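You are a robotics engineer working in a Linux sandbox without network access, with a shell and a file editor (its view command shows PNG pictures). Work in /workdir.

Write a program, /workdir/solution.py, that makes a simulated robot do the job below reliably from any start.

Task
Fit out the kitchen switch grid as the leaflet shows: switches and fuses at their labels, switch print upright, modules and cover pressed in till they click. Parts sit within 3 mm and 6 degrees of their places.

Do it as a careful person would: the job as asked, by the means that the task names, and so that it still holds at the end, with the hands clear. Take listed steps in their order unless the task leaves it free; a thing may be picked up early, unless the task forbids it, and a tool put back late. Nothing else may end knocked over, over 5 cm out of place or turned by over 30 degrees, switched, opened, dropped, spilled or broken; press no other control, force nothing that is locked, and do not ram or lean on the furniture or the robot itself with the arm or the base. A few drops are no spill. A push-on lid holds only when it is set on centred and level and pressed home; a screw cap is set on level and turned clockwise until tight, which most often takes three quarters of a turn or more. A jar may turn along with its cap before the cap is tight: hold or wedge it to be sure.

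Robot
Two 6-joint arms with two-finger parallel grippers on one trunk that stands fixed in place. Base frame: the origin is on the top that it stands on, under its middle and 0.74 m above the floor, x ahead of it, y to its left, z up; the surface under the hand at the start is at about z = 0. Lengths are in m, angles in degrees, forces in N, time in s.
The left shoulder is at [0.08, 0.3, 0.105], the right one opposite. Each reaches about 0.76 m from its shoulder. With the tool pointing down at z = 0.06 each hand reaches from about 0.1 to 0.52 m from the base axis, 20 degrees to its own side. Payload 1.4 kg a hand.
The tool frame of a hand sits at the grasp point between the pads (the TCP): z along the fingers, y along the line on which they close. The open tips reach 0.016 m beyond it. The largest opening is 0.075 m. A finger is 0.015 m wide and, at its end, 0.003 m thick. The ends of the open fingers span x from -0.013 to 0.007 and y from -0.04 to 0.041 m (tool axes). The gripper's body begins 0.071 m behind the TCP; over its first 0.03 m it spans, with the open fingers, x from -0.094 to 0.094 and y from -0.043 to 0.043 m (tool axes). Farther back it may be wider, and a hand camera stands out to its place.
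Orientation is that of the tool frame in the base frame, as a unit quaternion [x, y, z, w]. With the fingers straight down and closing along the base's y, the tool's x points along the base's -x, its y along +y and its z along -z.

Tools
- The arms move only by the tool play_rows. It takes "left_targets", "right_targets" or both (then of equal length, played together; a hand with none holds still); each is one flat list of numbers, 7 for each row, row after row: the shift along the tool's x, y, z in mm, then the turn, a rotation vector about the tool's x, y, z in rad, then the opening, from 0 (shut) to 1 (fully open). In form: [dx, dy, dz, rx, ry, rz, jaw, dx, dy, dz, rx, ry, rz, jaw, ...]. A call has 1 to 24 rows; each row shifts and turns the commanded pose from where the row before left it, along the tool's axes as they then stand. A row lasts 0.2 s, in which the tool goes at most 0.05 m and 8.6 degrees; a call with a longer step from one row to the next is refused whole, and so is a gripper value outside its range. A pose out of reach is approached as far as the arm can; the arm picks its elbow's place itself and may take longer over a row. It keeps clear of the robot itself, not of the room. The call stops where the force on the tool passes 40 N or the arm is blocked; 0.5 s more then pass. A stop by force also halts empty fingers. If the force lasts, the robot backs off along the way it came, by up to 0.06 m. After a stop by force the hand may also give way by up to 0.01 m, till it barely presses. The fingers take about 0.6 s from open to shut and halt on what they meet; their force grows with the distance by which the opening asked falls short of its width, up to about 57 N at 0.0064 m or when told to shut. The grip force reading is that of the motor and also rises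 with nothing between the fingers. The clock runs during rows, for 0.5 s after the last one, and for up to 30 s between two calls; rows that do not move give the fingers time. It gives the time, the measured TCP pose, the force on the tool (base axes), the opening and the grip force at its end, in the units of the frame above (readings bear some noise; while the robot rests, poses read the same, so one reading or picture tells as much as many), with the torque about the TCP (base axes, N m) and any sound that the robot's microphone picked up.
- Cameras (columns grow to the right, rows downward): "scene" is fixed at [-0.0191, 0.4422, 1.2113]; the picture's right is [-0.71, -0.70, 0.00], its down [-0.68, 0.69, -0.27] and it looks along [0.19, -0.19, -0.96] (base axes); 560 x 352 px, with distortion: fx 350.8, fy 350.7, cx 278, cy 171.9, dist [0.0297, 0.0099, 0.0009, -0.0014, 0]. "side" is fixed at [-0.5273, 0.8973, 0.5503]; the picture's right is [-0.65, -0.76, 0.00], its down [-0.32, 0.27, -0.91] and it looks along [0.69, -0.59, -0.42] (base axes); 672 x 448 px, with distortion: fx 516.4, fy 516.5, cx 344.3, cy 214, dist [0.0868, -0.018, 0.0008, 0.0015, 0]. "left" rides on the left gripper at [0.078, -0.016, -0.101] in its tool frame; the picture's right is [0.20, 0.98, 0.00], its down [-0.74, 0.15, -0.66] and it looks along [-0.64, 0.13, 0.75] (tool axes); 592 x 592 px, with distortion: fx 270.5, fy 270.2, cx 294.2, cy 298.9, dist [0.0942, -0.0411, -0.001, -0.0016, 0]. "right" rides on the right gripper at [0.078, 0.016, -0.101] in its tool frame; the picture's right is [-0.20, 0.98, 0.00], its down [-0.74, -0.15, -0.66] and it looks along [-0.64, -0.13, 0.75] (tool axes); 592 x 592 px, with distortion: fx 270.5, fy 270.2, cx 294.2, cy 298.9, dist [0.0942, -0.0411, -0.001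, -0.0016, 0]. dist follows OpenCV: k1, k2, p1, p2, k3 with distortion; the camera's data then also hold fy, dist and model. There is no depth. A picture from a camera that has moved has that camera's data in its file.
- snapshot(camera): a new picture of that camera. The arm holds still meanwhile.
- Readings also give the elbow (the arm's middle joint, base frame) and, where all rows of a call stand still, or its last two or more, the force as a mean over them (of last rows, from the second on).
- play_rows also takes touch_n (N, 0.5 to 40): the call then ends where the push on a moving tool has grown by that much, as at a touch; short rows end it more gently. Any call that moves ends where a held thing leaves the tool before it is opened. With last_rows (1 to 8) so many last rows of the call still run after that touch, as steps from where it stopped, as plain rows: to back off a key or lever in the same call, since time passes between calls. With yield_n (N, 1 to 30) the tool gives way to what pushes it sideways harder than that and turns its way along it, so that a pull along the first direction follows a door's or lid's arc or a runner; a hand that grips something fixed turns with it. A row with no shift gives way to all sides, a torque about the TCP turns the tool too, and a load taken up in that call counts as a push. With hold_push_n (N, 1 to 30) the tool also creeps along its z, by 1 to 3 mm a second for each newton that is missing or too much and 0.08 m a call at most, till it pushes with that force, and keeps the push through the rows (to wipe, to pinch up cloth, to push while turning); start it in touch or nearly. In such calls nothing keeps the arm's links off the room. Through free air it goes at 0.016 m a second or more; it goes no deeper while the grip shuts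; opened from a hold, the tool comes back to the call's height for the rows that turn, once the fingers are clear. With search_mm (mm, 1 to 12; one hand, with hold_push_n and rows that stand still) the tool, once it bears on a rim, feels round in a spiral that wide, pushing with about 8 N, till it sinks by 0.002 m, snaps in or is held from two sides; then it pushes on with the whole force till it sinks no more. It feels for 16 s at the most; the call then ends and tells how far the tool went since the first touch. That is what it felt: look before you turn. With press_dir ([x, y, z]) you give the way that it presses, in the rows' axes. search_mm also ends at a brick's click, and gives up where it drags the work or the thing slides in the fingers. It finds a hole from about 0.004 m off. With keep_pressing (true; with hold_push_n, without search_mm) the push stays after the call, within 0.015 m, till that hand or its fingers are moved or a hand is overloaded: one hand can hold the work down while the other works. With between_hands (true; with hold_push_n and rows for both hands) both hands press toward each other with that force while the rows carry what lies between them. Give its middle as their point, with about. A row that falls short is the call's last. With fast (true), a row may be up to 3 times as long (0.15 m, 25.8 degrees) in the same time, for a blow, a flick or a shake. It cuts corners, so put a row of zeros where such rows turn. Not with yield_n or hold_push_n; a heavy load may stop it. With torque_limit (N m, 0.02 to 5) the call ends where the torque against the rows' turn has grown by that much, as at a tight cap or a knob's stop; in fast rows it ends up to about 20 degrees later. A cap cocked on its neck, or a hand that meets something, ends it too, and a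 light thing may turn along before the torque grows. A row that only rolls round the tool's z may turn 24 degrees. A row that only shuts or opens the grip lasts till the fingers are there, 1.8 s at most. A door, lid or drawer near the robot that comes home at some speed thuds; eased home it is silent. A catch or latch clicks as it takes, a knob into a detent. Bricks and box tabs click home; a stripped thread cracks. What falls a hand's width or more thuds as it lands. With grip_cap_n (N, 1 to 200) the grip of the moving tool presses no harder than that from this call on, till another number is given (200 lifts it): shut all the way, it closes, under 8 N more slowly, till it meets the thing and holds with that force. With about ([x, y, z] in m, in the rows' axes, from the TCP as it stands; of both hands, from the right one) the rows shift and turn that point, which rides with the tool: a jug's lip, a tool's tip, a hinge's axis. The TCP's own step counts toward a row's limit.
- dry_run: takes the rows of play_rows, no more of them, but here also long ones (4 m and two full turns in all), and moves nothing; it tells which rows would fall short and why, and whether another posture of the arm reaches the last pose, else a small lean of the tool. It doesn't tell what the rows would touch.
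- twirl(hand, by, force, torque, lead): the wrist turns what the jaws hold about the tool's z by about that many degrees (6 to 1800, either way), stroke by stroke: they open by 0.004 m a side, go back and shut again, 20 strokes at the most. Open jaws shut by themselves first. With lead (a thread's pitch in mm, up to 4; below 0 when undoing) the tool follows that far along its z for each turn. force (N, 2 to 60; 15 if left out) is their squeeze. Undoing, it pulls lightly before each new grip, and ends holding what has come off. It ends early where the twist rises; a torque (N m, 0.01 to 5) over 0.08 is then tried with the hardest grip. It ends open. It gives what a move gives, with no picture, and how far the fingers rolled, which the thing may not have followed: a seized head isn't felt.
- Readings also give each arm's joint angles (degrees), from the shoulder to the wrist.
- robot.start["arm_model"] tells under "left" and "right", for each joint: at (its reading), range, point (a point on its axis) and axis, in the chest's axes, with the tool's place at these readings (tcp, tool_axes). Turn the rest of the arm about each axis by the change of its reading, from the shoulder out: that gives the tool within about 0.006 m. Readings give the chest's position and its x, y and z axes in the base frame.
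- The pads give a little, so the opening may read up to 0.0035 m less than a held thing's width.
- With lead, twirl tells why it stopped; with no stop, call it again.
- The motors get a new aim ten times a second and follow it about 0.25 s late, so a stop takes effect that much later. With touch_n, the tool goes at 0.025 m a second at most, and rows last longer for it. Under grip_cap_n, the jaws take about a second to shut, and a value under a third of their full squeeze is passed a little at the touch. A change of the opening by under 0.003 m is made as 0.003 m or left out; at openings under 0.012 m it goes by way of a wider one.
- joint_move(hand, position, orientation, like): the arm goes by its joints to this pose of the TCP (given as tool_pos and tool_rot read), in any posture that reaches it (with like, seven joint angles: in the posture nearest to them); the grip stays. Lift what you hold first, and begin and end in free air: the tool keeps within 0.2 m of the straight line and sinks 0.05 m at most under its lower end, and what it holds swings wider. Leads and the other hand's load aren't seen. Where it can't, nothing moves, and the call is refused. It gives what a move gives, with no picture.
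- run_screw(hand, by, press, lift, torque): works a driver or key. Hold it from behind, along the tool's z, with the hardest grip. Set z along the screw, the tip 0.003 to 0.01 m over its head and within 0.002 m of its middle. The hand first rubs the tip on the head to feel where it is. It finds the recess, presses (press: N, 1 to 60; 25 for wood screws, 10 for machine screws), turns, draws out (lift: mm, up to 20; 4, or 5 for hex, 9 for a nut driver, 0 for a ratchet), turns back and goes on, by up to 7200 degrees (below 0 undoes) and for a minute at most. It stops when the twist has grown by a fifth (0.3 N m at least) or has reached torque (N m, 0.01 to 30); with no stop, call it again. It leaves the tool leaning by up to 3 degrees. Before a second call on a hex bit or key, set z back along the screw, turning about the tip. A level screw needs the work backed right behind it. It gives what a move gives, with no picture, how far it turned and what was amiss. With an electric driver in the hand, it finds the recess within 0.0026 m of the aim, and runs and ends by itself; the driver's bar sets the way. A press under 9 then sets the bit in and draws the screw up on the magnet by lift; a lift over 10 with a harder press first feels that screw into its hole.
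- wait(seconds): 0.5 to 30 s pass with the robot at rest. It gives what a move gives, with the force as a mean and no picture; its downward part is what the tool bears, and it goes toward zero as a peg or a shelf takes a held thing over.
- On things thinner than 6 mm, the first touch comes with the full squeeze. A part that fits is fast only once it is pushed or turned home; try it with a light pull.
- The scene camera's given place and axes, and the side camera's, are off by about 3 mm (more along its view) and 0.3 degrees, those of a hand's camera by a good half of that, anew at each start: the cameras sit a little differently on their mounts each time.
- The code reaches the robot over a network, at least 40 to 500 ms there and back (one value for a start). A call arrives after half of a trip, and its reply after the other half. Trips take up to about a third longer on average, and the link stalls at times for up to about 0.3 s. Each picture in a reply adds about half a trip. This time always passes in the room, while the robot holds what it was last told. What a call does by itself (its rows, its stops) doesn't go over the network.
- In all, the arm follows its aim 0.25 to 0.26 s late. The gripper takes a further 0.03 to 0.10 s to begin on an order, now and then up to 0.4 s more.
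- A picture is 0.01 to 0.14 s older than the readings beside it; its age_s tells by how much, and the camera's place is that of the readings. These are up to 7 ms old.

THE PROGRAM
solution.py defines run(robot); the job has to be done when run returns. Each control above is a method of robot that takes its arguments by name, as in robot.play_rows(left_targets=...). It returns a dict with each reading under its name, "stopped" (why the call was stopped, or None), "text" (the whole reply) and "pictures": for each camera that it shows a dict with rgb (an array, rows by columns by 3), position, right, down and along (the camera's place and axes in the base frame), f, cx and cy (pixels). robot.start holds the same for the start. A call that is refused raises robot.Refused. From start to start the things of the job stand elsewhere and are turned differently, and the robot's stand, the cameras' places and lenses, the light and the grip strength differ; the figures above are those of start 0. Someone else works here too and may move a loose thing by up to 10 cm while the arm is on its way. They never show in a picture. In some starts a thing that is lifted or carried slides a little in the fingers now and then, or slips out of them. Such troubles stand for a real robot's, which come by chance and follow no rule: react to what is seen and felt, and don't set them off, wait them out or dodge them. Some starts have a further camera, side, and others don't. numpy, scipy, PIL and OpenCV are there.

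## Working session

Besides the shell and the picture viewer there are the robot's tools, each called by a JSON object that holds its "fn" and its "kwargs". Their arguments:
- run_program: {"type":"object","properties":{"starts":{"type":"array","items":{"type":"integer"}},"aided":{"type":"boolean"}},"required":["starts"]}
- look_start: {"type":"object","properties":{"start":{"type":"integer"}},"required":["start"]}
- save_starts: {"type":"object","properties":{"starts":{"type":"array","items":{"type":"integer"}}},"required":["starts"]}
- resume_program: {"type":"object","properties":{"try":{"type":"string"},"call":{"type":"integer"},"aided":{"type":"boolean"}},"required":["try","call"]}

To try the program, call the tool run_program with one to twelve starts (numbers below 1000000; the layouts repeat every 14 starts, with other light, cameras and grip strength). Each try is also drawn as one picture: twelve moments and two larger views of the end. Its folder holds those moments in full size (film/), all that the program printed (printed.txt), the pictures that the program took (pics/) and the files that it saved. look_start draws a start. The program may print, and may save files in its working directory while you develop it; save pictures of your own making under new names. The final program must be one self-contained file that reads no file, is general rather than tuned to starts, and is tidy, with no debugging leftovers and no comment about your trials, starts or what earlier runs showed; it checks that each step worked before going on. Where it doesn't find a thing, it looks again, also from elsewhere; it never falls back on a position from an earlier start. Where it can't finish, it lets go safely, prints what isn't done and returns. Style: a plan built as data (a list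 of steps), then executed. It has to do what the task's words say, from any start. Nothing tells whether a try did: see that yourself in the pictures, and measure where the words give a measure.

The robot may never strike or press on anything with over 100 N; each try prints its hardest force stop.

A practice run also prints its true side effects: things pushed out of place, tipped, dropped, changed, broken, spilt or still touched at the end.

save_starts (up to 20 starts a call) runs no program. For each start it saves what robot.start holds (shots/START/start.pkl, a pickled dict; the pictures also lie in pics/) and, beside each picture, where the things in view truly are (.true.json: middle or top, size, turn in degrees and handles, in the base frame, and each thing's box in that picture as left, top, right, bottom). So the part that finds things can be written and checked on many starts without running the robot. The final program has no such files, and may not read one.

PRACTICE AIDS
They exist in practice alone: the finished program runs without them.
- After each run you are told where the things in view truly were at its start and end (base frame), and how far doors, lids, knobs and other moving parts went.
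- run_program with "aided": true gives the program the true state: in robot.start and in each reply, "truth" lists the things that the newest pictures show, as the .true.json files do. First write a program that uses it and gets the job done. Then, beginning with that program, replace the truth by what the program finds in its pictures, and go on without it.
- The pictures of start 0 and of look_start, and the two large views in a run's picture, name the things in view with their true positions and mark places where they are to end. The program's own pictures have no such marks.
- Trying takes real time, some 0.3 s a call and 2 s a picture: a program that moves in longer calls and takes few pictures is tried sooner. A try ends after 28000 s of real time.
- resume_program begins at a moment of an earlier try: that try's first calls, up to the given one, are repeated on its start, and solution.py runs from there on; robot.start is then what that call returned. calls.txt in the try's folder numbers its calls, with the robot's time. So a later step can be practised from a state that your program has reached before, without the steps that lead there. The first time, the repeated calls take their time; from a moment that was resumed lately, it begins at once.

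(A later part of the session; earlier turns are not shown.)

```bash
cd /workdir; ls parts src w; wc -l parts/*; cat build.py; cat cfg.json; cat solution.py
```

```text
parts:
10_geometry.py
20_shapes.py
30_vision.py
40_things.py
50_arm.py
60_eyes.py
65_finder.py
70_job.py
80_plan.py

src:
__pycache__
cam.py
dev.py
exp_dry.py
harness.py
kin.py
sol.py
track.py

w:
G044.npy
a.png
b.png
data.py
drops.py
e1.py
e2.py
e3.py
e4.py
e5.py
e6.py
ed.py
fit.py
gen.py
grids.pkl
gridviews.pkl
idx.py
idx2.py
lib.py
m0.png
m1.png
m2.png
mkset.py
models.py
ov.py
prints.pkl
rows0.pkl
rows4.pkl
s.sh
set.pkl
show.py
t1.py
t10.py
t11.py
t12.py
t13.py
t14.py
t15.py
t2.py
t20.py
t21.py
t22.py
t23.py
t24.py
t25.py
t26.py
t3.py
t30.py
t31.py
t32.py
t33.py
t34.py
t4.py
t40.py
t41.py
t42.py
t43.py
t44.py
t45.py
t46.py
t47.py
t48.py
t49.py
t5.py
t50.py
t51.py
t52.py
t53.py
t54.pkl
t54.py
t54.txt
t6.py
t7.py
t8.py
t9.py
txt.py
  113 parts/10_geometry.py
  185 parts/20_shapes.py
  227 parts/30_vision.py
  201 parts/40_things.py
  238 parts/50_arm.py
  226 parts/60_eyes.py
  283 parts/65_finder.py
  268 parts/70_job.py
  110 parts/80_plan.py
 1851 total
import glob,sys
src=''.join(open(f).read() for f in sorted(glob.glob('/workdir/parts/[0-9]*.py')))
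open('/workdir/src/sol.py','w').write(src)
if 'final' in sys.argv: open('/workdir/solution.py','w').write(src)
else: open('/workdir/solution.py','w').write("import sys; sys.path.insert(0,'/workdir/src')\nfrom harness import run\n")
print(src.count('\n'),'lines')
{"script":"/workdir/w/drops.py"}
import sys; sys.path.insert(0,'/workdir/src')
from harness import run
```

```bash
cd /workdir; cat parts/10_*.py parts/20_*.py
```

```text
"""Fits out the kitchen switch grid as its leaflet shows.

Parts are found by colour and measured by fitting edge models to the hand cameras' pictures. The same
fits calibrate the arms. Lengths are in m, except the drawings of the things, which are in mm.
"""
import itertools
from collections import Counter, namedtuple
from contextlib import suppress
from functools import cached_property

import cv2
import numpy as np
from scipy.spatial import ConvexHull
from scipy.spatial.transform import Rotation

MM = 1e-3
DEG = np.pi / 180


class Trouble(Exception):
    """A step did not go as intended."""


# ---------------------------------------------------------------- geometry

def skew(v):
    return np.array([[0, -v[2], v[1]], [v[2], 0, -v[0]], [-v[1], v[0], 0.0]])


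def rot(v):
    return cv2.Rodrigues(np.asarray(v, float))[0]


def rotvec(R):
    return Rotation.from_matrix(R).as_rotvec()


def pose(R=None, p=(0, 0, 0)):
    T = np.eye(4)
    T[:3, 3] = p
    if R is not None:
        T[:3, :3] = R
    return T


def shift(x=0, y=0, z=0):
    return pose(p=(x, y, z))


def turn(x=0, y=0, z=0):
    return pose(rot((x, y, z)))


def inv(T):
    return pose(T[:3, :3].T, -T[:3, :3].T @ T[:3, 3])


def move(T, points):
    return np.asarray(points, float) @ T[:3, :3].T + T[:3, 3]


def twist(x):
    return pose(rot(x[3:]), x[:3])


def untwist(T):
    return np.r_[T[:3, 3], rotvec(T[:3, :3])]


def adjoint(T):
    R = T[:3, :3]
    return np.block([[R, skew(T[:3, 3]) @ R], [np.zeros((3, 3)), R]])


def spread(*sigma):
    """Covariance of a pose from three deviations in mm and three in degrees."""
    return np.diag(np.r_[np.array(sigma[:3]) * MM, np.array(sigma[3:]) * DEG] ** 2)


def carried(cov, T):
    """A pose covariance as seen from the frame in which its own frame stands at T."""
    return adjoint(T) @ cov @ adjoint(T).T


def level(cov, W):
    """A pose covariance along the base's axes, in the frame of a thing at W."""
    return carried(cov, pose(W[:3, :3].T))


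def swing(a, b):
    """The least turn that takes one direction to another."""
    axis = np.cross(a, b)
    return turn(*axis / (np.linalg.norm(axis) + 1e-12) * np.arctan2(np.linalg.norm(axis), np.dot(a, b)))


def about(point, R):
    return shift(*point) @ R @ inv(shift(*point))


def distance_across(a, b):
    return np.linalg.norm(np.subtract(a, b)[:2])


def yaw_of(T):
    return np.arctan2(T[1, 0], T[0, 0])


def apart(A, B):
    """Distance and angle between two poses."""
    x = untwist(inv(A) @ B)
    return np.linalg.norm(x[:3]), np.linalg.norm(x[3:])


# ---------------------------------------------------------------- drawings of the things (mm)

def ring(a, b, z, x=0, y=0):
    return [(x - a, y - b, z), (x + a, y - b, z), (x + a, y + b, z), (x - a, y + b, z)]


def lattice(xs, ys, z=0):
    return np.stack(np.meshgrid(xs, ys, z), -1).reshape(-1, 3)


class Shape:
    """Convex solids, which hide what lies behind them, and short pieces of the edges that show."""

    def __init__(self):
        self.corners, self.solids = [], []
        self.points, self.steps, self.weights = np.zeros((0, 3)), np.zeros((0, 3)), np.zeros(0)

    def line(self, a, b, weight=1.0, piece=3.0):
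        a, b = np.array(a, float), np.array(b, float)
        n = max(1, round(np.linalg.norm(b - a) / piece))
        self.points = np.vstack([self.points, (a + np.outer((np.arange(n) + 0.5) / n, b - a)) * MM])
        self.steps = np.vstack([self.steps, np.tile((b - a) * MM / n, (n, 1))])
        self.weights = np.r_[self.weights, [weight] * n]

    def loop(self, points, weight=1.0):
        for a, b in zip(points, points[1:] + points[:1]):
            self.line(a, b, weight)

    def solid(self, points):
        points = np.array(points, float) * MM
        self.corners.append(points)
        self.solids.append(np.unique(ConvexHull(points).equations.round(7), axis=0))

    def block(self, low, top, weights=(1, 1, 1)):
        """A solid between two rings; weights are those of its lower, upright and upper edges."""
        self.solid(low + top)
        if weights[0]:
            self.loop(low, weights[0])
        for a, b in zip(low, top) if weights[1] else ():
            self.line(a, b, weights[1])
        if weights[2]:
            self.loop(top, weights[2])

    def plus(self, other, T, weight=1.0):
        both = Shape()
        both.corners = self.corners + [move(T, c) for c in other.corners]
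        both.solids = self.solids + other.placed(T)
        both.points = np.vstack([self.points, move(T, other.points)])
        both.steps = np.vstack([self.steps, other.steps @ T[:3, :3].T])
        both.weights = np.r_[self.weights, other.weights * weight]
        return both

    def placed(self, T):
        return [planes @ inv(T) for planes in self.solids]


PITCH, ROW = 26, 34                  # the grid's slots
GRID_TOP = 44                        # over the bench
BODY, FLANGE, HEAD = 20, 22.5, 34    # heights on a module
STEM, CAP = 20, 29.2                 # heights on a fuse carrier
RAILS, TRAY = 16, 17                 # on which frame and cover lie, and in which the carriers stand


def draw_fingers(opening):
    s = Shape()
    for side in (1, -1):
        def at(*points):
            return [(x, side * (y + opening / 2 / MM), z) for x, y, z in points]
        tip = at((5.9, 0, 16), (5.9, 3, 16), (-6.4, 3, 15.3), (-6.4, 0, 15.3))
        knee = at((6.2, 1, -11.3), (6.2, 7.7, -11.3), (-28.6, 7.7, -11.3), (-28.6, 1, -11.3))
        root = at((6.8, 2.6, -58), (6.8, 26.5, -58), (-67.5, 26.5, -58), (-67.5, 2.6, -58))
        back, belly = at((6.5, 18.5, -38), (-52.5, 2.1, -40))
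        s.solid(tip + knee)
        s.solid(knee + root)
        s.line(tip[0], tip[1], 3, piece=1.5)
        for a, b in ((tip[0], tip[3]), (tip[1], knee[1]), (knee[1], back), (tip[3], belly)):
            s.line(a, b, piece=1.5)
    s.solid(ring(40, 90, -56, -25) + ring(40, 90, -150, -25))
    return s


def draw_grid():
    """Origin in the middle of the top; x runs along the rows as the labels read, y towards the switches."""
    s = Shape()
    half_x, half_y, slot_x, slot_y, lead, deep = 100, 70, 10.93, 19.4, 1.12, 1.66
    for a, b in zip(ring(half_x, half_y, 0), ring(half_x, half_y, -30)):
        s.line(a, b, 0.5)
    s.loop(ring(half_x, half_y, 0))
    s.loop(ring(half_x, half_y, -30), 0.2)
    s.solid(ring(half_x, half_y, -3) + ring(half_x, half_y, -30))
    columns = (np.arange(6) - 2.5) * PITCH
    xs = [-half_x] + [x + d for x in columns for d in (-slot_x, slot_x)] + [half_x]
    ys = [-half_y] + [y + d for y in (-ROW, ROW) for d in (-slot_y, slot_y)] + [half_y]
    walls = [(x0, x1, -half_y, half_y) for x0, x1 in zip(xs[::2], xs[1::2])]
    walls += [(-half_x, half_x, y0, y1) for y0, y1 in zip(ys[::2], ys[1::2])]
    for x0, x1, y0, y1 in walls:
        a, b, x, y = (x1 - x0) / 2, (y1 - y0) / 2, (x0 + x1) / 2, (y0 + y1) / 2
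        s.solid(ring(a - lead, b - lead, 0, x, y) + ring(a, b, -deep, x, y) + ring(a, b, -30, x, y))
    for x in columns:
        for y in (-ROW, ROW):
            s.loop(ring(slot_x, slot_y, -deep, x, y), 0.7)
            s.loop(ring(slot_x + lead, slot_y + lead, 0, x, y), 0.3)
        s.loop(ring(12.06, 5.05, 0.25, x, 5.45))
    s.line((-78, -10.5, 0.25), (78, -10.5, 0.25))
    for side in (-1, 1):
        s.line((78 * side, -10.5, 0.25), (78 * side, 0, 0.25))
        for y in (-ROW, ROW):
            s.loop([(89 * side + 4 * np.cos(a), y + 4 * np.sin(a), 0) for a in np.arange(8) * np.pi / 4])
    return s


def draw_module():
    s = Shape()
    s.block(ring(10.4, 19.1, 0), ring(10.4, 19.1, BODY), (1, 1, 0))
    s.block(ring(12.45, 23, BODY), ring(12.45, 23, FLANGE))
    return s


def draw_switch():
    """The rocker's raised, printed half lies towards y."""
    s = draw_module()
    s.block(ring(11.7, 17.2, FLANGE), ring(11.7, 17.2, HEAD - 1.3), (0.2, 1, 0.6))
    s.block(ring(11.7, 17.2, HEAD - 1.3), ring(10.4, 15.9, HEAD), (0, 0, 0.6))
    s.block(ring(9.4, 14.2, HEAD), ring(9.4, 14.2, 35.5)[:2] + ring(9.4, 14.2, 38.8)[2:], (0.2, 1, 1))
    return s


def draw_holder():
    s = draw_module()
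    s.block(ring(11.7, 17.2, FLANGE), ring(11.7, 17.2, HEAD), (0.2, 1, 1))
    s.solids.pop()
    s.solid(ring(11.7, 17.2, FLANGE) + ring(11.7, 17.2, HEAD - 2))
    for side in (-1, 1):
        s.solid(ring(2.65, 17.2, HEAD, 9.05 * side) + ring(3.15, 17.2, HEAD - 1.4, 8.55 * side))
        s.solid(ring(11.7, 1.05, HEAD, 0, 16.15 * side) + ring(11.7, 1.7, HEAD - 1.4, 0, 15.5 * side))
    s.loop(ring(5.4, 13.8, HEAD - 1.4))
    s.loop(ring(6.4, 15.1, HEAD), 0.5)
    return s


def draw_carrier():
    s = Shape()
    s.block(ring(4.85, 13.58, 0), ring(4.85, 13.58, STEM), (1, 1, 0))
    s.block(ring(7.62, 15.3, STEM), ring(7.62, 15.3, CAP))
    for x in (-4.85, 4.85):
        s.loop([(x, -12.5, 3.5), (x, 12.5, 3.5), (x, 12.5, 9.9), (x, -12.5, 9.9)])
        for y in (-7.12, 7.12):
            s.line((x, y, 3.5), (x, y, 9.9))
    return s


# Each letter's advance and strokes, in hundredths of the type size.
LETTERS = {
    "1": (56, [(9, 52), (30, 65), (30, 5)], [(8, 5), (51, 5)]),
    "3": (56, [(10, 53), (17, 63), (28, 65), (40, 61), (42, 50), (35, 39), (23, 36), (37, 33), (45, 22), (41, 9), (28, 4),
               (15, 7), (9, 19)]),
    "5": (56, [(47, 64), (16, 64), (13, 35), (22, 41), (33, 41), (44, 33), (46, 20), (40, 8), (27, 4), (16, 7), (10, 17)]),
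    "A": (72, [(9, 2), (36, 66), (63, 2)], [(18, 23), (54, 23)]),
    " ": (24,),
}


def draw_rating(text):
    """The strokes of the print on a fuse carrier's cap, along its y."""
    starts = np.cumsum([0] + [LETTERS[letter][0] for letter in text])
    size = min(0.133, 22.6 / starts[-1]) * MM
    return [np.array([(35 - y, x + start - starts[-1] / 2, 0) for x, y in stroke]) * size
            for letter, start in zip(text, starts) for stroke in LETTERS[letter][1:]]


def draw_plate(half_x, half_y, thick):
    s = Shape()
    window_x, window_y = 77.8, 17.8
    for a, b, y in ((half_x, half_y, 0), (window_x, window_y, ROW), (window_x, window_y, -ROW)):
        s.loop(ring(a, b, thick, 0, y))
        s.loop(ring(a, b, 0, 0, y), 0.7)
    bars = [(half_x, ROW - window_y, 0, 0)]
    for side in (-1, 1):
        bars.append((half_x, (half_y - ROW - window_y) / 2, 0, side * (half_y + ROW + window_y) / 2))
        bars.append(((half_x - window_x) / 2, half_y, side * (half_x + window_x) / 2, 0))
    for a, b, x, y in bars:
        s.solid(ring(a, b, 0, x, y) + ring(a, b, thick, x, y))
    return s
```

```bash
cd /workdir; cat parts/30_*.py parts/40_*.py
```

```text
# ---------------------------------------------------------------- seeing

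# Ranges of log brightness, red over green and green over blue, each relative to the bench's wood.
COLOURS = {
    "wood": ((-1.3, 0.5), (-0.06, 0.08), (-0.08, 0.14)),
    "red": ((-1.8, 0.4), (0.42, 2.0), (-0.35, 0.25)),
    "brown": ((-1.7, 0.1), (0.12, 0.38), (-0.15, 0.35)),
    "yellow": ((-1.4, 0.5), (-0.15, 0.25), (0.45, 2.5)),
    "green": ((-1.8, 0.3), (-1.3, -0.33), (-0.15, 0.6)),
    "blue": ((-1.8, 0.3), (-0.9, -0.18), (-1.3, -0.44)),
    "black": ((-3.0, -0.7), (-0.24, -0.03), (-0.38, -0.1)),
    "grey": ((-1.1, 0.05), (-0.24, -0.06), (-0.36, -0.14)),
    "white": ((-0.45, 1.2), (-0.24, -0.06), (-0.36, -0.13)),
    "light": ((-0.9, 1.2), (-0.24, -0.05), (-0.38, -0.12)),
    "plain": ((-3.0, 1.2), (-0.24, -0.05), (-0.38, -0.12)),
}
COLOUR_FADE = np.array([0.15, 0.04, 0.04], np.float32)

Fit = namedtuple("Fit", "T info score")


def sample(image, uv):
    flat = uv.reshape(-1, 2).astype(np.float32)
    padded = np.vstack([flat, np.zeros((-len(flat) % 1024, 2), np.float32)]).reshape(-1, 1024, 2)
    out = cv2.remap(image, padded, None, cv2.INTER_LINEAR, borderMode=cv2.BORDER_REPLICATE)
    return out.reshape((-1,) + image.shape[2:])[:len(flat)].reshape(uv.shape[:-1] + image.shape[2:])


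def hidden(points, eye, solids, grow):
    """Which points have one of the solids, grown by so much, between them and the eye."""
    out = np.zeros(len(points), bool)
    for planes in solids:
        a = planes[:, :3] @ points.T + (planes[:, 3:] - grow)
        b = planes[:, :3] @ eye[:, None] + (planes[:, 3:] - grow)
        cut = a / np.where(a == b, 1, a - b)
        enter = np.where((a > 0) & (b <= 0), cut, 0).max(0)
        leave = np.where((a <= 0) & (b > 0), cut, 1).min(0)
        out |= (enter < leave) & ~((a > 0) & (b > 0)).any(0)
    return out


def edge_field(image, blur):
    """Per pixel, how clearly an edge runs there, as the cosine and sine of twice its normal's angle."""
    soft = cv2.GaussianBlur(image, (0, 0), blur)
    gain = blur / 8 / (4 + 0.05 * soft.mean(2, keepdims=True))
    gx, gy = cv2.Sobel(soft, -1, 1, 0) * gain, cv2.Sobel(soft, -1, 0, 1) * gain
    xx, xy, yy = (gx * gx).sum(2), (gx * gy).sum(2), (gy * gy).sum(2)
    return np.stack([xx - yy, 2 * xy], -1) / (xx + yy + 0.5)[..., None]


def edge_code(along):
    """What edge_field reads on an edge that runs this way."""
    x, y = along[..., 0], along[..., 1]
    return np.stack([y * y - x * x, -2 * x * y], -1) / (x * x + y * y + 1e-12)[..., None]


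def camera_pose(picture):
    axes = np.array([picture["right"], picture["down"], picture["along"]]).T
    return pose(Rotation.from_matrix(axes).as_matrix(), picture["position"])


class View:
    """A picture, the camera's pose T and the solids (in the camera's frame) that stand in its way."""

    def __init__(self, picture, T=None, blockers=()):
        self.rgb = np.asarray(picture["rgb"])
        self.focal = np.array([picture["f"], picture.get("fy", picture["f"])])
        self.centre = np.array([picture["cx"], picture["cy"]])
        self.dist = picture.get("dist", (0,) * 5)
        self.T = camera_pose(picture) if T is None else T
        self.blockers = list(blockers)
        self.fields = {}

    @cached_property
    def image(self):
        return cv2.GaussianBlur(self.rgb.astype(np.float32), (0, 0), 0.6)

    @cached_property
    def wood(self):
        points = move(inv(self.T), lattice(np.linspace(0.03, 0.5, 40), np.linspace(-0.8, 0.8, 120)))
        points = points[self.sees(points)]
        points = points[np.argsort(np.linalg.norm(points, axis=1))[:1500]]
        tones = self.tones(sample(self.image, self.pixels(points)), 0) if len(points) else np.zeros((0, 3))
        tones = tones[(tones[:, 2] > 0.2) & (tones[:, 2] < 0.6) & (tones[:, 1] < 0.36)]
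        if len(tones) < 10:
            return np.array([4.8, 0.19, 0.33], np.float32)
        return np.r_[np.percentile(tones[:, 0], 65), np.median(tones[:, 1:], 0)].astype(np.float32)

    def tones(self, rgb, reference=None):
        log = np.log(rgb + 8)
        tones = np.stack([log.mean(-1), log[..., 0] - log[..., 1], log[..., 1] - log[..., 2]], -1)
        return tones - (self.wood if reference is None else reference)

    def likeness(self, rgb, colour):
        low, high = np.array(COLOURS[colour], np.float32).T
        tones = self.tones(rgb)
        if high[2] < 0:
            high = high - np.clip(tones[..., :1], 0, 0.3) * np.float32((0, 0, 0.35))    # glare bleaches the wood
        return np.exp(-0.5 * (((tones - np.clip(tones, low, high)) / COLOUR_FADE) ** 2).sum(-1))

    def field(self, colour, blur):
        """The blurred likeness to a colour or, for None, the edge field."""
        if (colour, blur) not in self.fields:
            self.fields[colour, blur] = (edge_field(self.image, blur) if colour is None else
                                         cv2.GaussianBlur(self.likeness(self.image, colour), (0, 0), blur))
        return self.fields[colour, blur]

    def pixels(self, points):
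        x, y = (np.clip(points[..., k] / np.maximum(points[..., 2], 1e-3), -1.4, 1.4) for k in (0, 1))
        k1, k2, p1, p2, k3 = self.dist
        r2 = x * x + y * y
        g = 1 + r2 * (k1 + r2 * (k2 + r2 * k3))
        return np.stack([x * g + 2 * p1 * x * y + p2 * (r2 + 2 * x * x),
                         y * g + p1 * (r2 + 2 * y * y) + 2 * p2 * x * y], -1) * self.focal + self.centre

    def sees(self, points):
        uv = self.pixels(points)
        seen = (points[:, 2] > 0.02) & (uv > 3).all(1) & (uv < np.array(self.rgb.shape[1::-1]) - 4).all(1)
        seen[seen] = ~hidden(points[seen], np.zeros(3), self.blockers, 0.3 * MM)
        return seen

    def shown(self, shape, T):
        """The numbers of the edge pieces that show when the shape stands at T in the camera's frame."""
        index = np.flatnonzero(self.sees(move(T, shape.points)) & (shape.weights > 0))
        return index[~hidden(shape.points[index], inv(T)[:3, 3], shape.solids, -0.15 * MM)]

    def tones_at(self, points):
        return self.tones(sample(self.image, self.pixels(points)))

    def outline(self, shape, T, grow=0):
        """The pixels that the shape covers at T, with so many more or fewer all round."""
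        inside = np.zeros(self.rgb.shape[:2], np.uint8)
        for corners in shape.corners:
            hull = cv2.convexHull((self.pixels(move(T, corners)) * 8).round().astype(np.int32))
            cv2.fillConvexPoly(inside, hull, 1, shift=3)
        return (cv2.dilate if grow > 0 else cv2.erode)(inside, np.ones((2 * abs(grow) + 1,) * 2))

    def stands_out(self, shape, T, colour):
        """How much more of the colour shows within the shape's outline than round it."""
        like = self.field(colour, 0.5)
        rim = self.outline(shape, T, 4) - self.outline(shape, T, 1)
        return cv2.mean(like, self.outline(shape, T, -1))[0] - cv2.mean(like, rim)[0]

    def drift(self, earlier, mask, reach=20):
        """By how many pixels the edges under a mask have moved since an earlier view."""
        pattern = (earlier.field(None, 1) * mask[..., None])[reach:-reach, reach:-reach]
        score = cv2.resize(cv2.matchTemplate(self.field(None, 1), pattern, cv2.TM_CCORR), None, fx=5, fy=5,
                           interpolation=cv2.INTER_CUBIC)
        return np.linalg.norm(np.array(cv2.minMaxLoc(score)[3]) - len(score) // 2) / 5

    def edges_near(self, uv, along, reach):
        """Normals of the given edge pieces, and offsets and strengths of the picture's edges along them."""
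        normal = along[:, ::-1] * (-1, 1) / (np.linalg.norm(along, axis=1, keepdims=True) + 1e-9)
        offsets = np.arange(-reach - 1, reach + 1.01, 0.5)
        spots = (uv[:, None, None] + offsets[:, None, None] * normal[:, None, None]
                 + np.linspace(-0.4, 0.4, 5)[:, None] * along[:, None, None])
        profile = sample(self.image, spots).mean(2)
        slope = np.linalg.norm(profile[:, 2:] - profile[:, :-2], axis=2) / np.sqrt(3)
        before, here, after = slope[:, :-2], slope[:, 1:-1], slope[:, 2:]
        strength = np.maximum(here - 0.8, 0) / (1.5 + 0.03 * profile[:, 2:-2].mean(2))
        strength *= (here > before) & (here >= after)
        offsets = offsets[2:-2] + 0.25 * (before - after) / np.minimum(before - 2 * here + after, -1e-6)
        best = np.argsort(-strength, axis=1)[:, :4]
        strength = np.take_along_axis(strength, best, 1)
        return normal, np.where(strength > 0, np.take_along_axis(offsets, best, 1), 0), strength / (1 + strength)

    def refine(self, shape, T, prior, cov, stages=((4, 1.5), (2.5, 0.8), (2, 0.5))):
        """Fits the shape's edges to the picture from T on, given a prior pose and its covariance."""
        stiffness = np.linalg.inv(cov)
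        for reach, sigma in stages:
            index = self.shown(shape, T)
            if len(index) < 12:
                return Fit(prior, np.zeros((6, 6)), 0.0)
            points, steps = shape.points[index], shape.steps[index]
            uv = self.pixels(move(T, points))
            along = self.pixels(move(T, points + steps / 2)) - self.pixels(move(T, points - steps / 2))
            normal, offsets, strength = self.edges_near(uv, along, reach)
            weights = shape.weights[index] * np.minimum(1, np.linalg.norm(along, axis=1) / 5)
            J = np.stack([((self.pixels(move(T @ twist(d), points)) - uv) * normal).sum(1) / 1e-5
                          for d in np.eye(6) * 1e-5], 1)
            x, gone = np.zeros(6), untwist(inv(prior) @ T)
            for _ in range(6):
                share = strength * np.exp(-0.5 * ((offsets - (J @ x)[:, None]) / sigma) ** 2)
                share *= (weights / (4 * sigma ** 2) / (share.sum(1) + 0.15))[:, None]
                info = J.T @ (J * share.sum(1)[:, None])
                x = np.linalg.solve(info + stiffness, J.T @ (share * offsets).sum(1) - stiffness @ gone)
            T = T @ twist(x)
        matched = (strength * np.exp(-0.5 * ((offsets - (J @ x)[:, None]) / 0.7) ** 2)).max(1)
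        return Fit(T, info, matched @ weights / weights.sum())

    def search(self, shape, T, cov, paint=(), blurs=(3, 2, 1.5, 1, 1), tries=400):
        """Random search, coarse to fine, for the pose near T at which edges and paint match best."""
        index = self.shown(shape, T)
        if len(index) < 12:
            return T
        index = index[np.linspace(0, len(index) - 1, min(200, len(index))).astype(int)]
        points, steps, weights = shape.points[index], shape.steps[index], shape.weights[index]
        paint = [(colour, spots[self.sees(move(T, spots))]) for colour, spots in paint]
        random, mean = np.random.default_rng(0), np.zeros(6)
        for k, blur in enumerate(blurs):
            x = random.multivariate_normal(mean, cov, tries * (1 if k else 3), method="eigh")
            x[0] = mean
            R = (T[:3, :3] @ Rotation.from_rotvec(x[:, 3:]).as_matrix()).transpose(0, 2, 1)
            origin = move(T, x[:, :3])[:, None]
            uv = self.pixels(points @ R + origin)
            code = edge_code(self.pixels((points + steps) @ R + origin) - uv)
            score = (sample(self.field(None, blur), uv) * code).sum(-1) @ weights / weights.sum()
            for colour, spots in paint:
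                if len(spots):
                    score += sample(self.field(colour, blur), self.pixels(spots @ R + origin)).mean(1) / 3
            order = np.argsort(-score)
            mean, cov = x[order[:10]].mean(0), 0.25 * cov + 0.8 * np.cov(x[order[:tries // 20]].T)
        return T @ twist(mean)

    def track(self, shape, T, cov, paint=(), **search):
        """The better of two fits: one from T itself and one from where a search leads."""
        starts = (T, self.search(shape, T, cov, paint, **search))
        return max((self.refine(shape, start, T, cov) for start in starts), key=lambda fit: fit.score)

    def plan(self, middle, half, step):
        """The picture laid flat on the level plane through a point (rows along y), and where it is seen."""
        xs, ys = (np.arange(-round(h / step), round(h / step) + 1) * step for h in np.broadcast_to(half, 2))
        points = move(inv(self.T), lattice(xs, ys) + middle)
        flat = sample(self.image, self.pixels(points)).reshape(len(ys), len(xs), 3)
        return flat, self.sees(points).reshape(flat.shape[:2])


# ---------------------------------------------------------------- the things and how to find them

# pose: the tool's, in the thing's frame; cost: of fitting the thing so; askew: by how much the jaws must turn it.
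Grip = namedtuple("Grip", "pose width lean cost askew", defaults=(0,))
DOWN, FLIP, OVER = turn(y=np.pi), turn(z=np.pi), turn(x=np.pi)
UP = np.array([0, 0, 1])
TIP = 0.016                                          # of the fingers, beyond the TCP
NEVER = np.inf


def block_grips(end, tips, widths, offset, fit=lambda angle, lean: NEVER):
    """Grips on one end of a module or carrier. A positive lean lowers the camera; the fingers' sloping edge
    is on the other side, so the offset moves them away from there."""
    for angle, lean in itertools.product((0, 180, 90, 270), (0, 10, -10, 20, -20, 30, -30, 40, -40, 50, -50, 60, 80)):
        depth = tips + 6 * abs(np.sin(lean * DEG))
        tip = shift(offset * np.clip(1 - lean / 20, -1, 1.4) * MM, 0, -depth * MM)
        G = end @ turn(z=angle * DEG) @ DOWN @ tip @ turn(y=-lean * DEG) @ shift(z=-TIP)
        yield Grip(G, widths[angle % 180 > 0] * MM, lean, fit(angle, lean))


def loose_grips(tips):
    """Grips at a slant and off the middle, for a thing in a tight spot."""
    for angle, askew, lean, x in itertools.product((0, 90, 180, 270), (0, 20, -20, 40, -40), (0, -10, -20, -30, -40), (0, -7)):
        tip = shift(x * MM, 0, -(tips + 6 * abs(np.sin(lean * DEG))) * MM)
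        G = turn(z=(angle + askew) * DEG) @ DOWN @ tip @ turn(y=-lean * DEG) @ shift(z=-TIP)
        yield Grip(G, 42 * MM, lean, NEVER, abs(askew) + 1)


def plate_grips():
    """Grips on the bar between a plate's windows and, only for bringing it nearer, on its rim."""
    bars = [(x, 0, 0, 32.4, abs(x) / 10) for x in (0, -15, 15)]
    bars += [(0, 62 * side, 0, 21, NEVER) for side in (-1, 1)]
    bars += [(90 * side, y, 90, 24, NEVER) for side in (-1, 1) for y in (-ROW, ROW)]
    for (x, y, across, width, cost), angle, lean in itertools.product(bars, (0, 180), (0, 10, -10, 20, -20, 30, -30)):
        tip = shift(x * MM, y * MM, 3 * abs(np.sin(lean * DEG)) * MM)
        G = tip @ turn(z=(across + angle) * DEG) @ DOWN @ turn(y=-lean * DEG) @ shift(z=-TIP)
        yield Grip(G, width * MM, lean, cost + abs(lean) / 10 if lean > -30 else NEVER)


def module_fit(angle, lean):
    return abs(lean) / 10 if angle % 180 == 0 and -10 <= lean <= 30 else NEVER


def carrier_fit(angle, lean):
    return abs(lean) / 10 if angle % 180 == 0 and -20 <= lean <= 30 else NEVER


MODULE_GRIPS = [*block_grips(np.eye(4), FLANGE + 3, (34.4, 23.4), 3.5, module_fit), *loose_grips(FLANGE + 3),
                *block_grips(OVER, -14, (38.2, 20.8), 3.5)]
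CARRIER_GRIPS = [*block_grips(np.eye(4), STEM + 1.5, (31, 16), 2, carrier_fit), *block_grips(OVER, -16, (27.8, 9.8), 0)]


def rocker(xs, ys):
    points = lattice(xs, ys, 37.15)
    return (points + np.outer(points[:, 1], (0, 0, 0.116))) * MM


def plate_face(z):
    return lattice(np.linspace(-90, 90, 13), (-62, 0, 62), z) * MM


def bounds(shape):
    corners = np.vstack(shape.corners)
    return corners.min(0), corners.max(0)


def middle(shape):
    return np.mean(bounds(shape), 0)


def radius(shape):
    low, high = bounds(shape)
    return np.linalg.norm((high - low)[:2]) / 2


def lowest(shape, W):
    return move(W, np.vstack(shape.corners))[:, 2].min()


def resting(shape, R):
    """The shape turned by R, lying on the bench with its middle over the origin."""
    return shift(*-move(R, middle(shape))[:2], -lowest(shape, R)) @ R


def tumbles(side, end, over):
    """A thing's turns when it lies on a side, on an end or upside down."""
    return [turn(y=side * DEG), turn(y=-side * DEG), turn(x=end * DEG), turn(x=-end * DEG), turn(x=over * DEG)]


def stands(W):
    return W[2, 2] > 0.8


# supports: the heights at which its foot stands; face: points on its top; sure: the least score of a sure fit;
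# sway: the tilt from which it safely drops back onto its foot.
Form = namedtuple("Form", "shape supports face sure grips tumbles sway", defaults=((), (), 0))
SWITCH = Form(draw_switch(), (0,), rocker(np.linspace(-7, 7, 6), np.linspace(-11, 11, 10)), 0.25,
              MODULE_GRIPS, tumbles(84, 78, 173.4), 14)
HOLDER = Form(draw_holder(), (0,), lattice((-9, 9), np.linspace(-15, 15, 12), HEAD) * MM, 0.42,
              MODULE_GRIPS, tumbles(84, 78, 180), 14)
CARRIER = Form(draw_carrier(), (8, 0), lattice(np.linspace(-6, 6, 9), np.linspace(-13, 13, 18), CAP) * MM, 0.2,
               CARRIER_GRIPS, tumbles(81, 85, 180), 7)
FRAME = Form(draw_plate(100, 71, 4), (RAILS, 0), plate_face(4), 0.3, list(plate_grips()))
COVER = Form(draw_plate(104, 74, 5), (RAILS, 0), plate_face(5), 0.3, list(plate_grips()))
GRID = Form(draw_grid(), (GRID_TOP,), None, 0.3)
POCKET = lattice((-2, 0, 2), np.linspace(-9, 9, 7), HEAD) * MM

Thing = namedtuple("Thing", "name form colour rating", defaults=(None,))
Find = namedtuple("Find", "W score colour")
BENCH = np.array([(-0.05, -0.9), (0.53, 0.9)])


def hue(thing):
    return "plain" if thing.colour in ("black", "grey", "white") else thing.colour


def rod(a, b, thickness):
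    """A convex solid round the line from a to b."""
    ball = np.array([p for p in itertools.product((-1, 0, 1), repeat=3) if np.abs(p).sum() == 2]) * 0.85 * thickness
    return np.unique(ConvexHull(np.vstack([a + ball, b + ball])).equations.round(6), axis=0)


def spots(view, thing):
    """Places on the bench where a patch of the thing's colour and size shows, each with a score."""
    size = radius(thing.form.shape)
    step, z = size / 8, thing.form.supports[0] * MM + bounds(thing.form.shape)[1][2] * 0.75
    centre = np.r_[BENCH.mean(0), z]
    flat, seen = view.plan(centre, np.ptp(BENCH, axis=0) / 2 + size, step)
    like = view.likeness(flat, thing.colour) * seen
    core = cv2.GaussianBlur(like, (0, 0), 3.2) / (cv2.GaussianBlur(np.float32(seen), (0, 0), 3.2) + 0.15)
    surround = [np.roll(core, (round(13 * np.sin(a)), round(13 * np.cos(a))), (0, 1)) for a in np.arange(12) * np.pi / 6]
    score = core - 1.5 * np.sort(surround, 0)[:9].mean(0)
    rows, columns = np.nonzero((score == cv2.dilate(score, np.ones((9, 9)))) & (score > 0.15))
    places = centre + np.c_[columns - score.shape[1] // 2, rows - score.shape[0] // 2, 0 * rows] * step
    found = [(s, p) for s, p in zip(score[rows, columns], places) if (p[:2] > BENCH[0]).all() and (p[:2] < BENCH[1]).all()]
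    return sorted(found, key=lambda spot: -spot[0])


def prints(view, text, centre, half, step=0.7 * MM):
    """Poses on the level plane through a point at which a rating's print shows, each with a score, best first."""
    flat, seen = view.plan(centre, half, step)
    ink = cv2.morphologyEx(np.log(flat[..., 2] + 25), cv2.MORPH_TOPHAT, np.ones((5, 5))) * seen
    yaws, size, scores = np.arange(36) * 10 * DEG, 18, []
    for yaw in yaws:
        pattern = np.zeros((4 * (2 * size + 1),) * 2, np.uint8)
        strokes = [(move(turn(z=yaw), stroke)[:, :2] / step * 4 + 4 * size + 1.5).round().astype(np.int32)
                   for stroke in draw_rating(text)]
        cv2.polylines(pattern, strokes, False, 255, 7)
        pattern = cv2.GaussianBlur(cv2.resize(np.float32(pattern), None, fx=0.25, fy=0.25, interpolation=cv2.INTER_AREA), (0, 0), 0.7)
        scores.append(cv2.matchTemplate(ink, pattern, cv2.TM_CCOEFF_NORMED))
    score = np.max(scores, 0) * (cv2.blur(ink, (21, 21)) > 0.02)[size:-size, size:-size]
    rows, columns = np.nonzero((score == cv2.dilate(score, np.ones((25, 25)))) & (score > 0.3))
    found = [(score[row, column], shift(*centre + np.array([column - score.shape[1] // 2, row - score.shape[0] // 2, 0]) * step)
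              @ turn(z=yaws[np.argmax([each[row, column] for each in scores])])) for row, column in zip(rows, columns)]
    return sorted(found, key=lambda find: -find[0])


def stencil(view, shape, W, centre, step, half):
    """What a plan of the view holds if the shape stands at W: its outline against a rim round it, and its edges."""
    eye = view.T[:3, 3]

    def flatten(points):
        rays = move(W, points) - eye
        return (eye + rays * (centre[2] - eye[2]) / rays[:, 2:] - centre)[:, :2] / step + half

    inside = np.zeros((2 * half + 1,) * 2, np.uint8)
    for corners in shape.corners:
        cv2.fillConvexPoly(inside, cv2.convexHull((flatten(corners) * 8).round().astype(np.int32)), 1, shift=3)
    rim = cv2.dilate(inside, np.ones((7, 7))) - inside
    out = np.zeros(inside.shape + (3,), np.float32)
    out[..., 0] = inside / max(inside.sum(), 1) - rim / max(rim.sum(), 1)
    index = np.flatnonzero(~hidden(shape.points, move(inv(W), eye), shape.solids, -0.15 * MM))
    uv, weights = flatten(shape.points[index]), shape.weights[index]
    code = edge_code(flatten(shape.points[index] + shape.steps[index]) - uv) * (weights / weights.sum())[:, None]
    column, row = np.clip(uv.round().astype(int), 0, 2 * half).T
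    np.add.at(out[..., 1:], (row, column), code)
    return out


def match(view, thing, place, rests, keep, turns=18):
    """Rough poses of the thing near a place, best first: so many for each of the ways in which it may rest."""
    shape = thing.form.shape
    size = radius(shape)
    step, eye = size / 22, view.T[:3, 3]
    slant = min(np.linalg.norm((eye - place)[:2]) / (eye - place)[2], 3)
    half, margin = round((size + slant * np.ptp(bounds(shape), axis=0)[2]) / step) + 5, round(0.75 * size / step)
    flat, seen = view.plan(place, (half + margin) * step, step)
    evidence = np.dstack([view.likeness(flat, hue(thing)) - 0.4, edge_field(flat, 1.1)]) * seen[..., None]
    finds = []
    for rest in rests:
        tried = []
        for yaw in np.arange(turns) * np.pi / turns:
            W = shift(*place[:2]) @ turn(z=yaw - np.pi) @ rest
            pattern = stencil(view, shape, W, place, step, half)
            _, score, _, (u, v) = cv2.minMaxLoc(cv2.matchTemplate(evidence, pattern, cv2.TM_CCORR))
            colour = (evidence[v:v + 2 * half + 1, u:u + 2 * half + 1, 0] * pattern[..., 0]).sum()
            tried.append(Find(shift((u - margin) * step, (v - margin) * step) @ W, score, colour))
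        finds += sorted(tried, key=lambda find: -find.score)[:keep]
    return sorted(finds, key=lambda find: -find.score)
```

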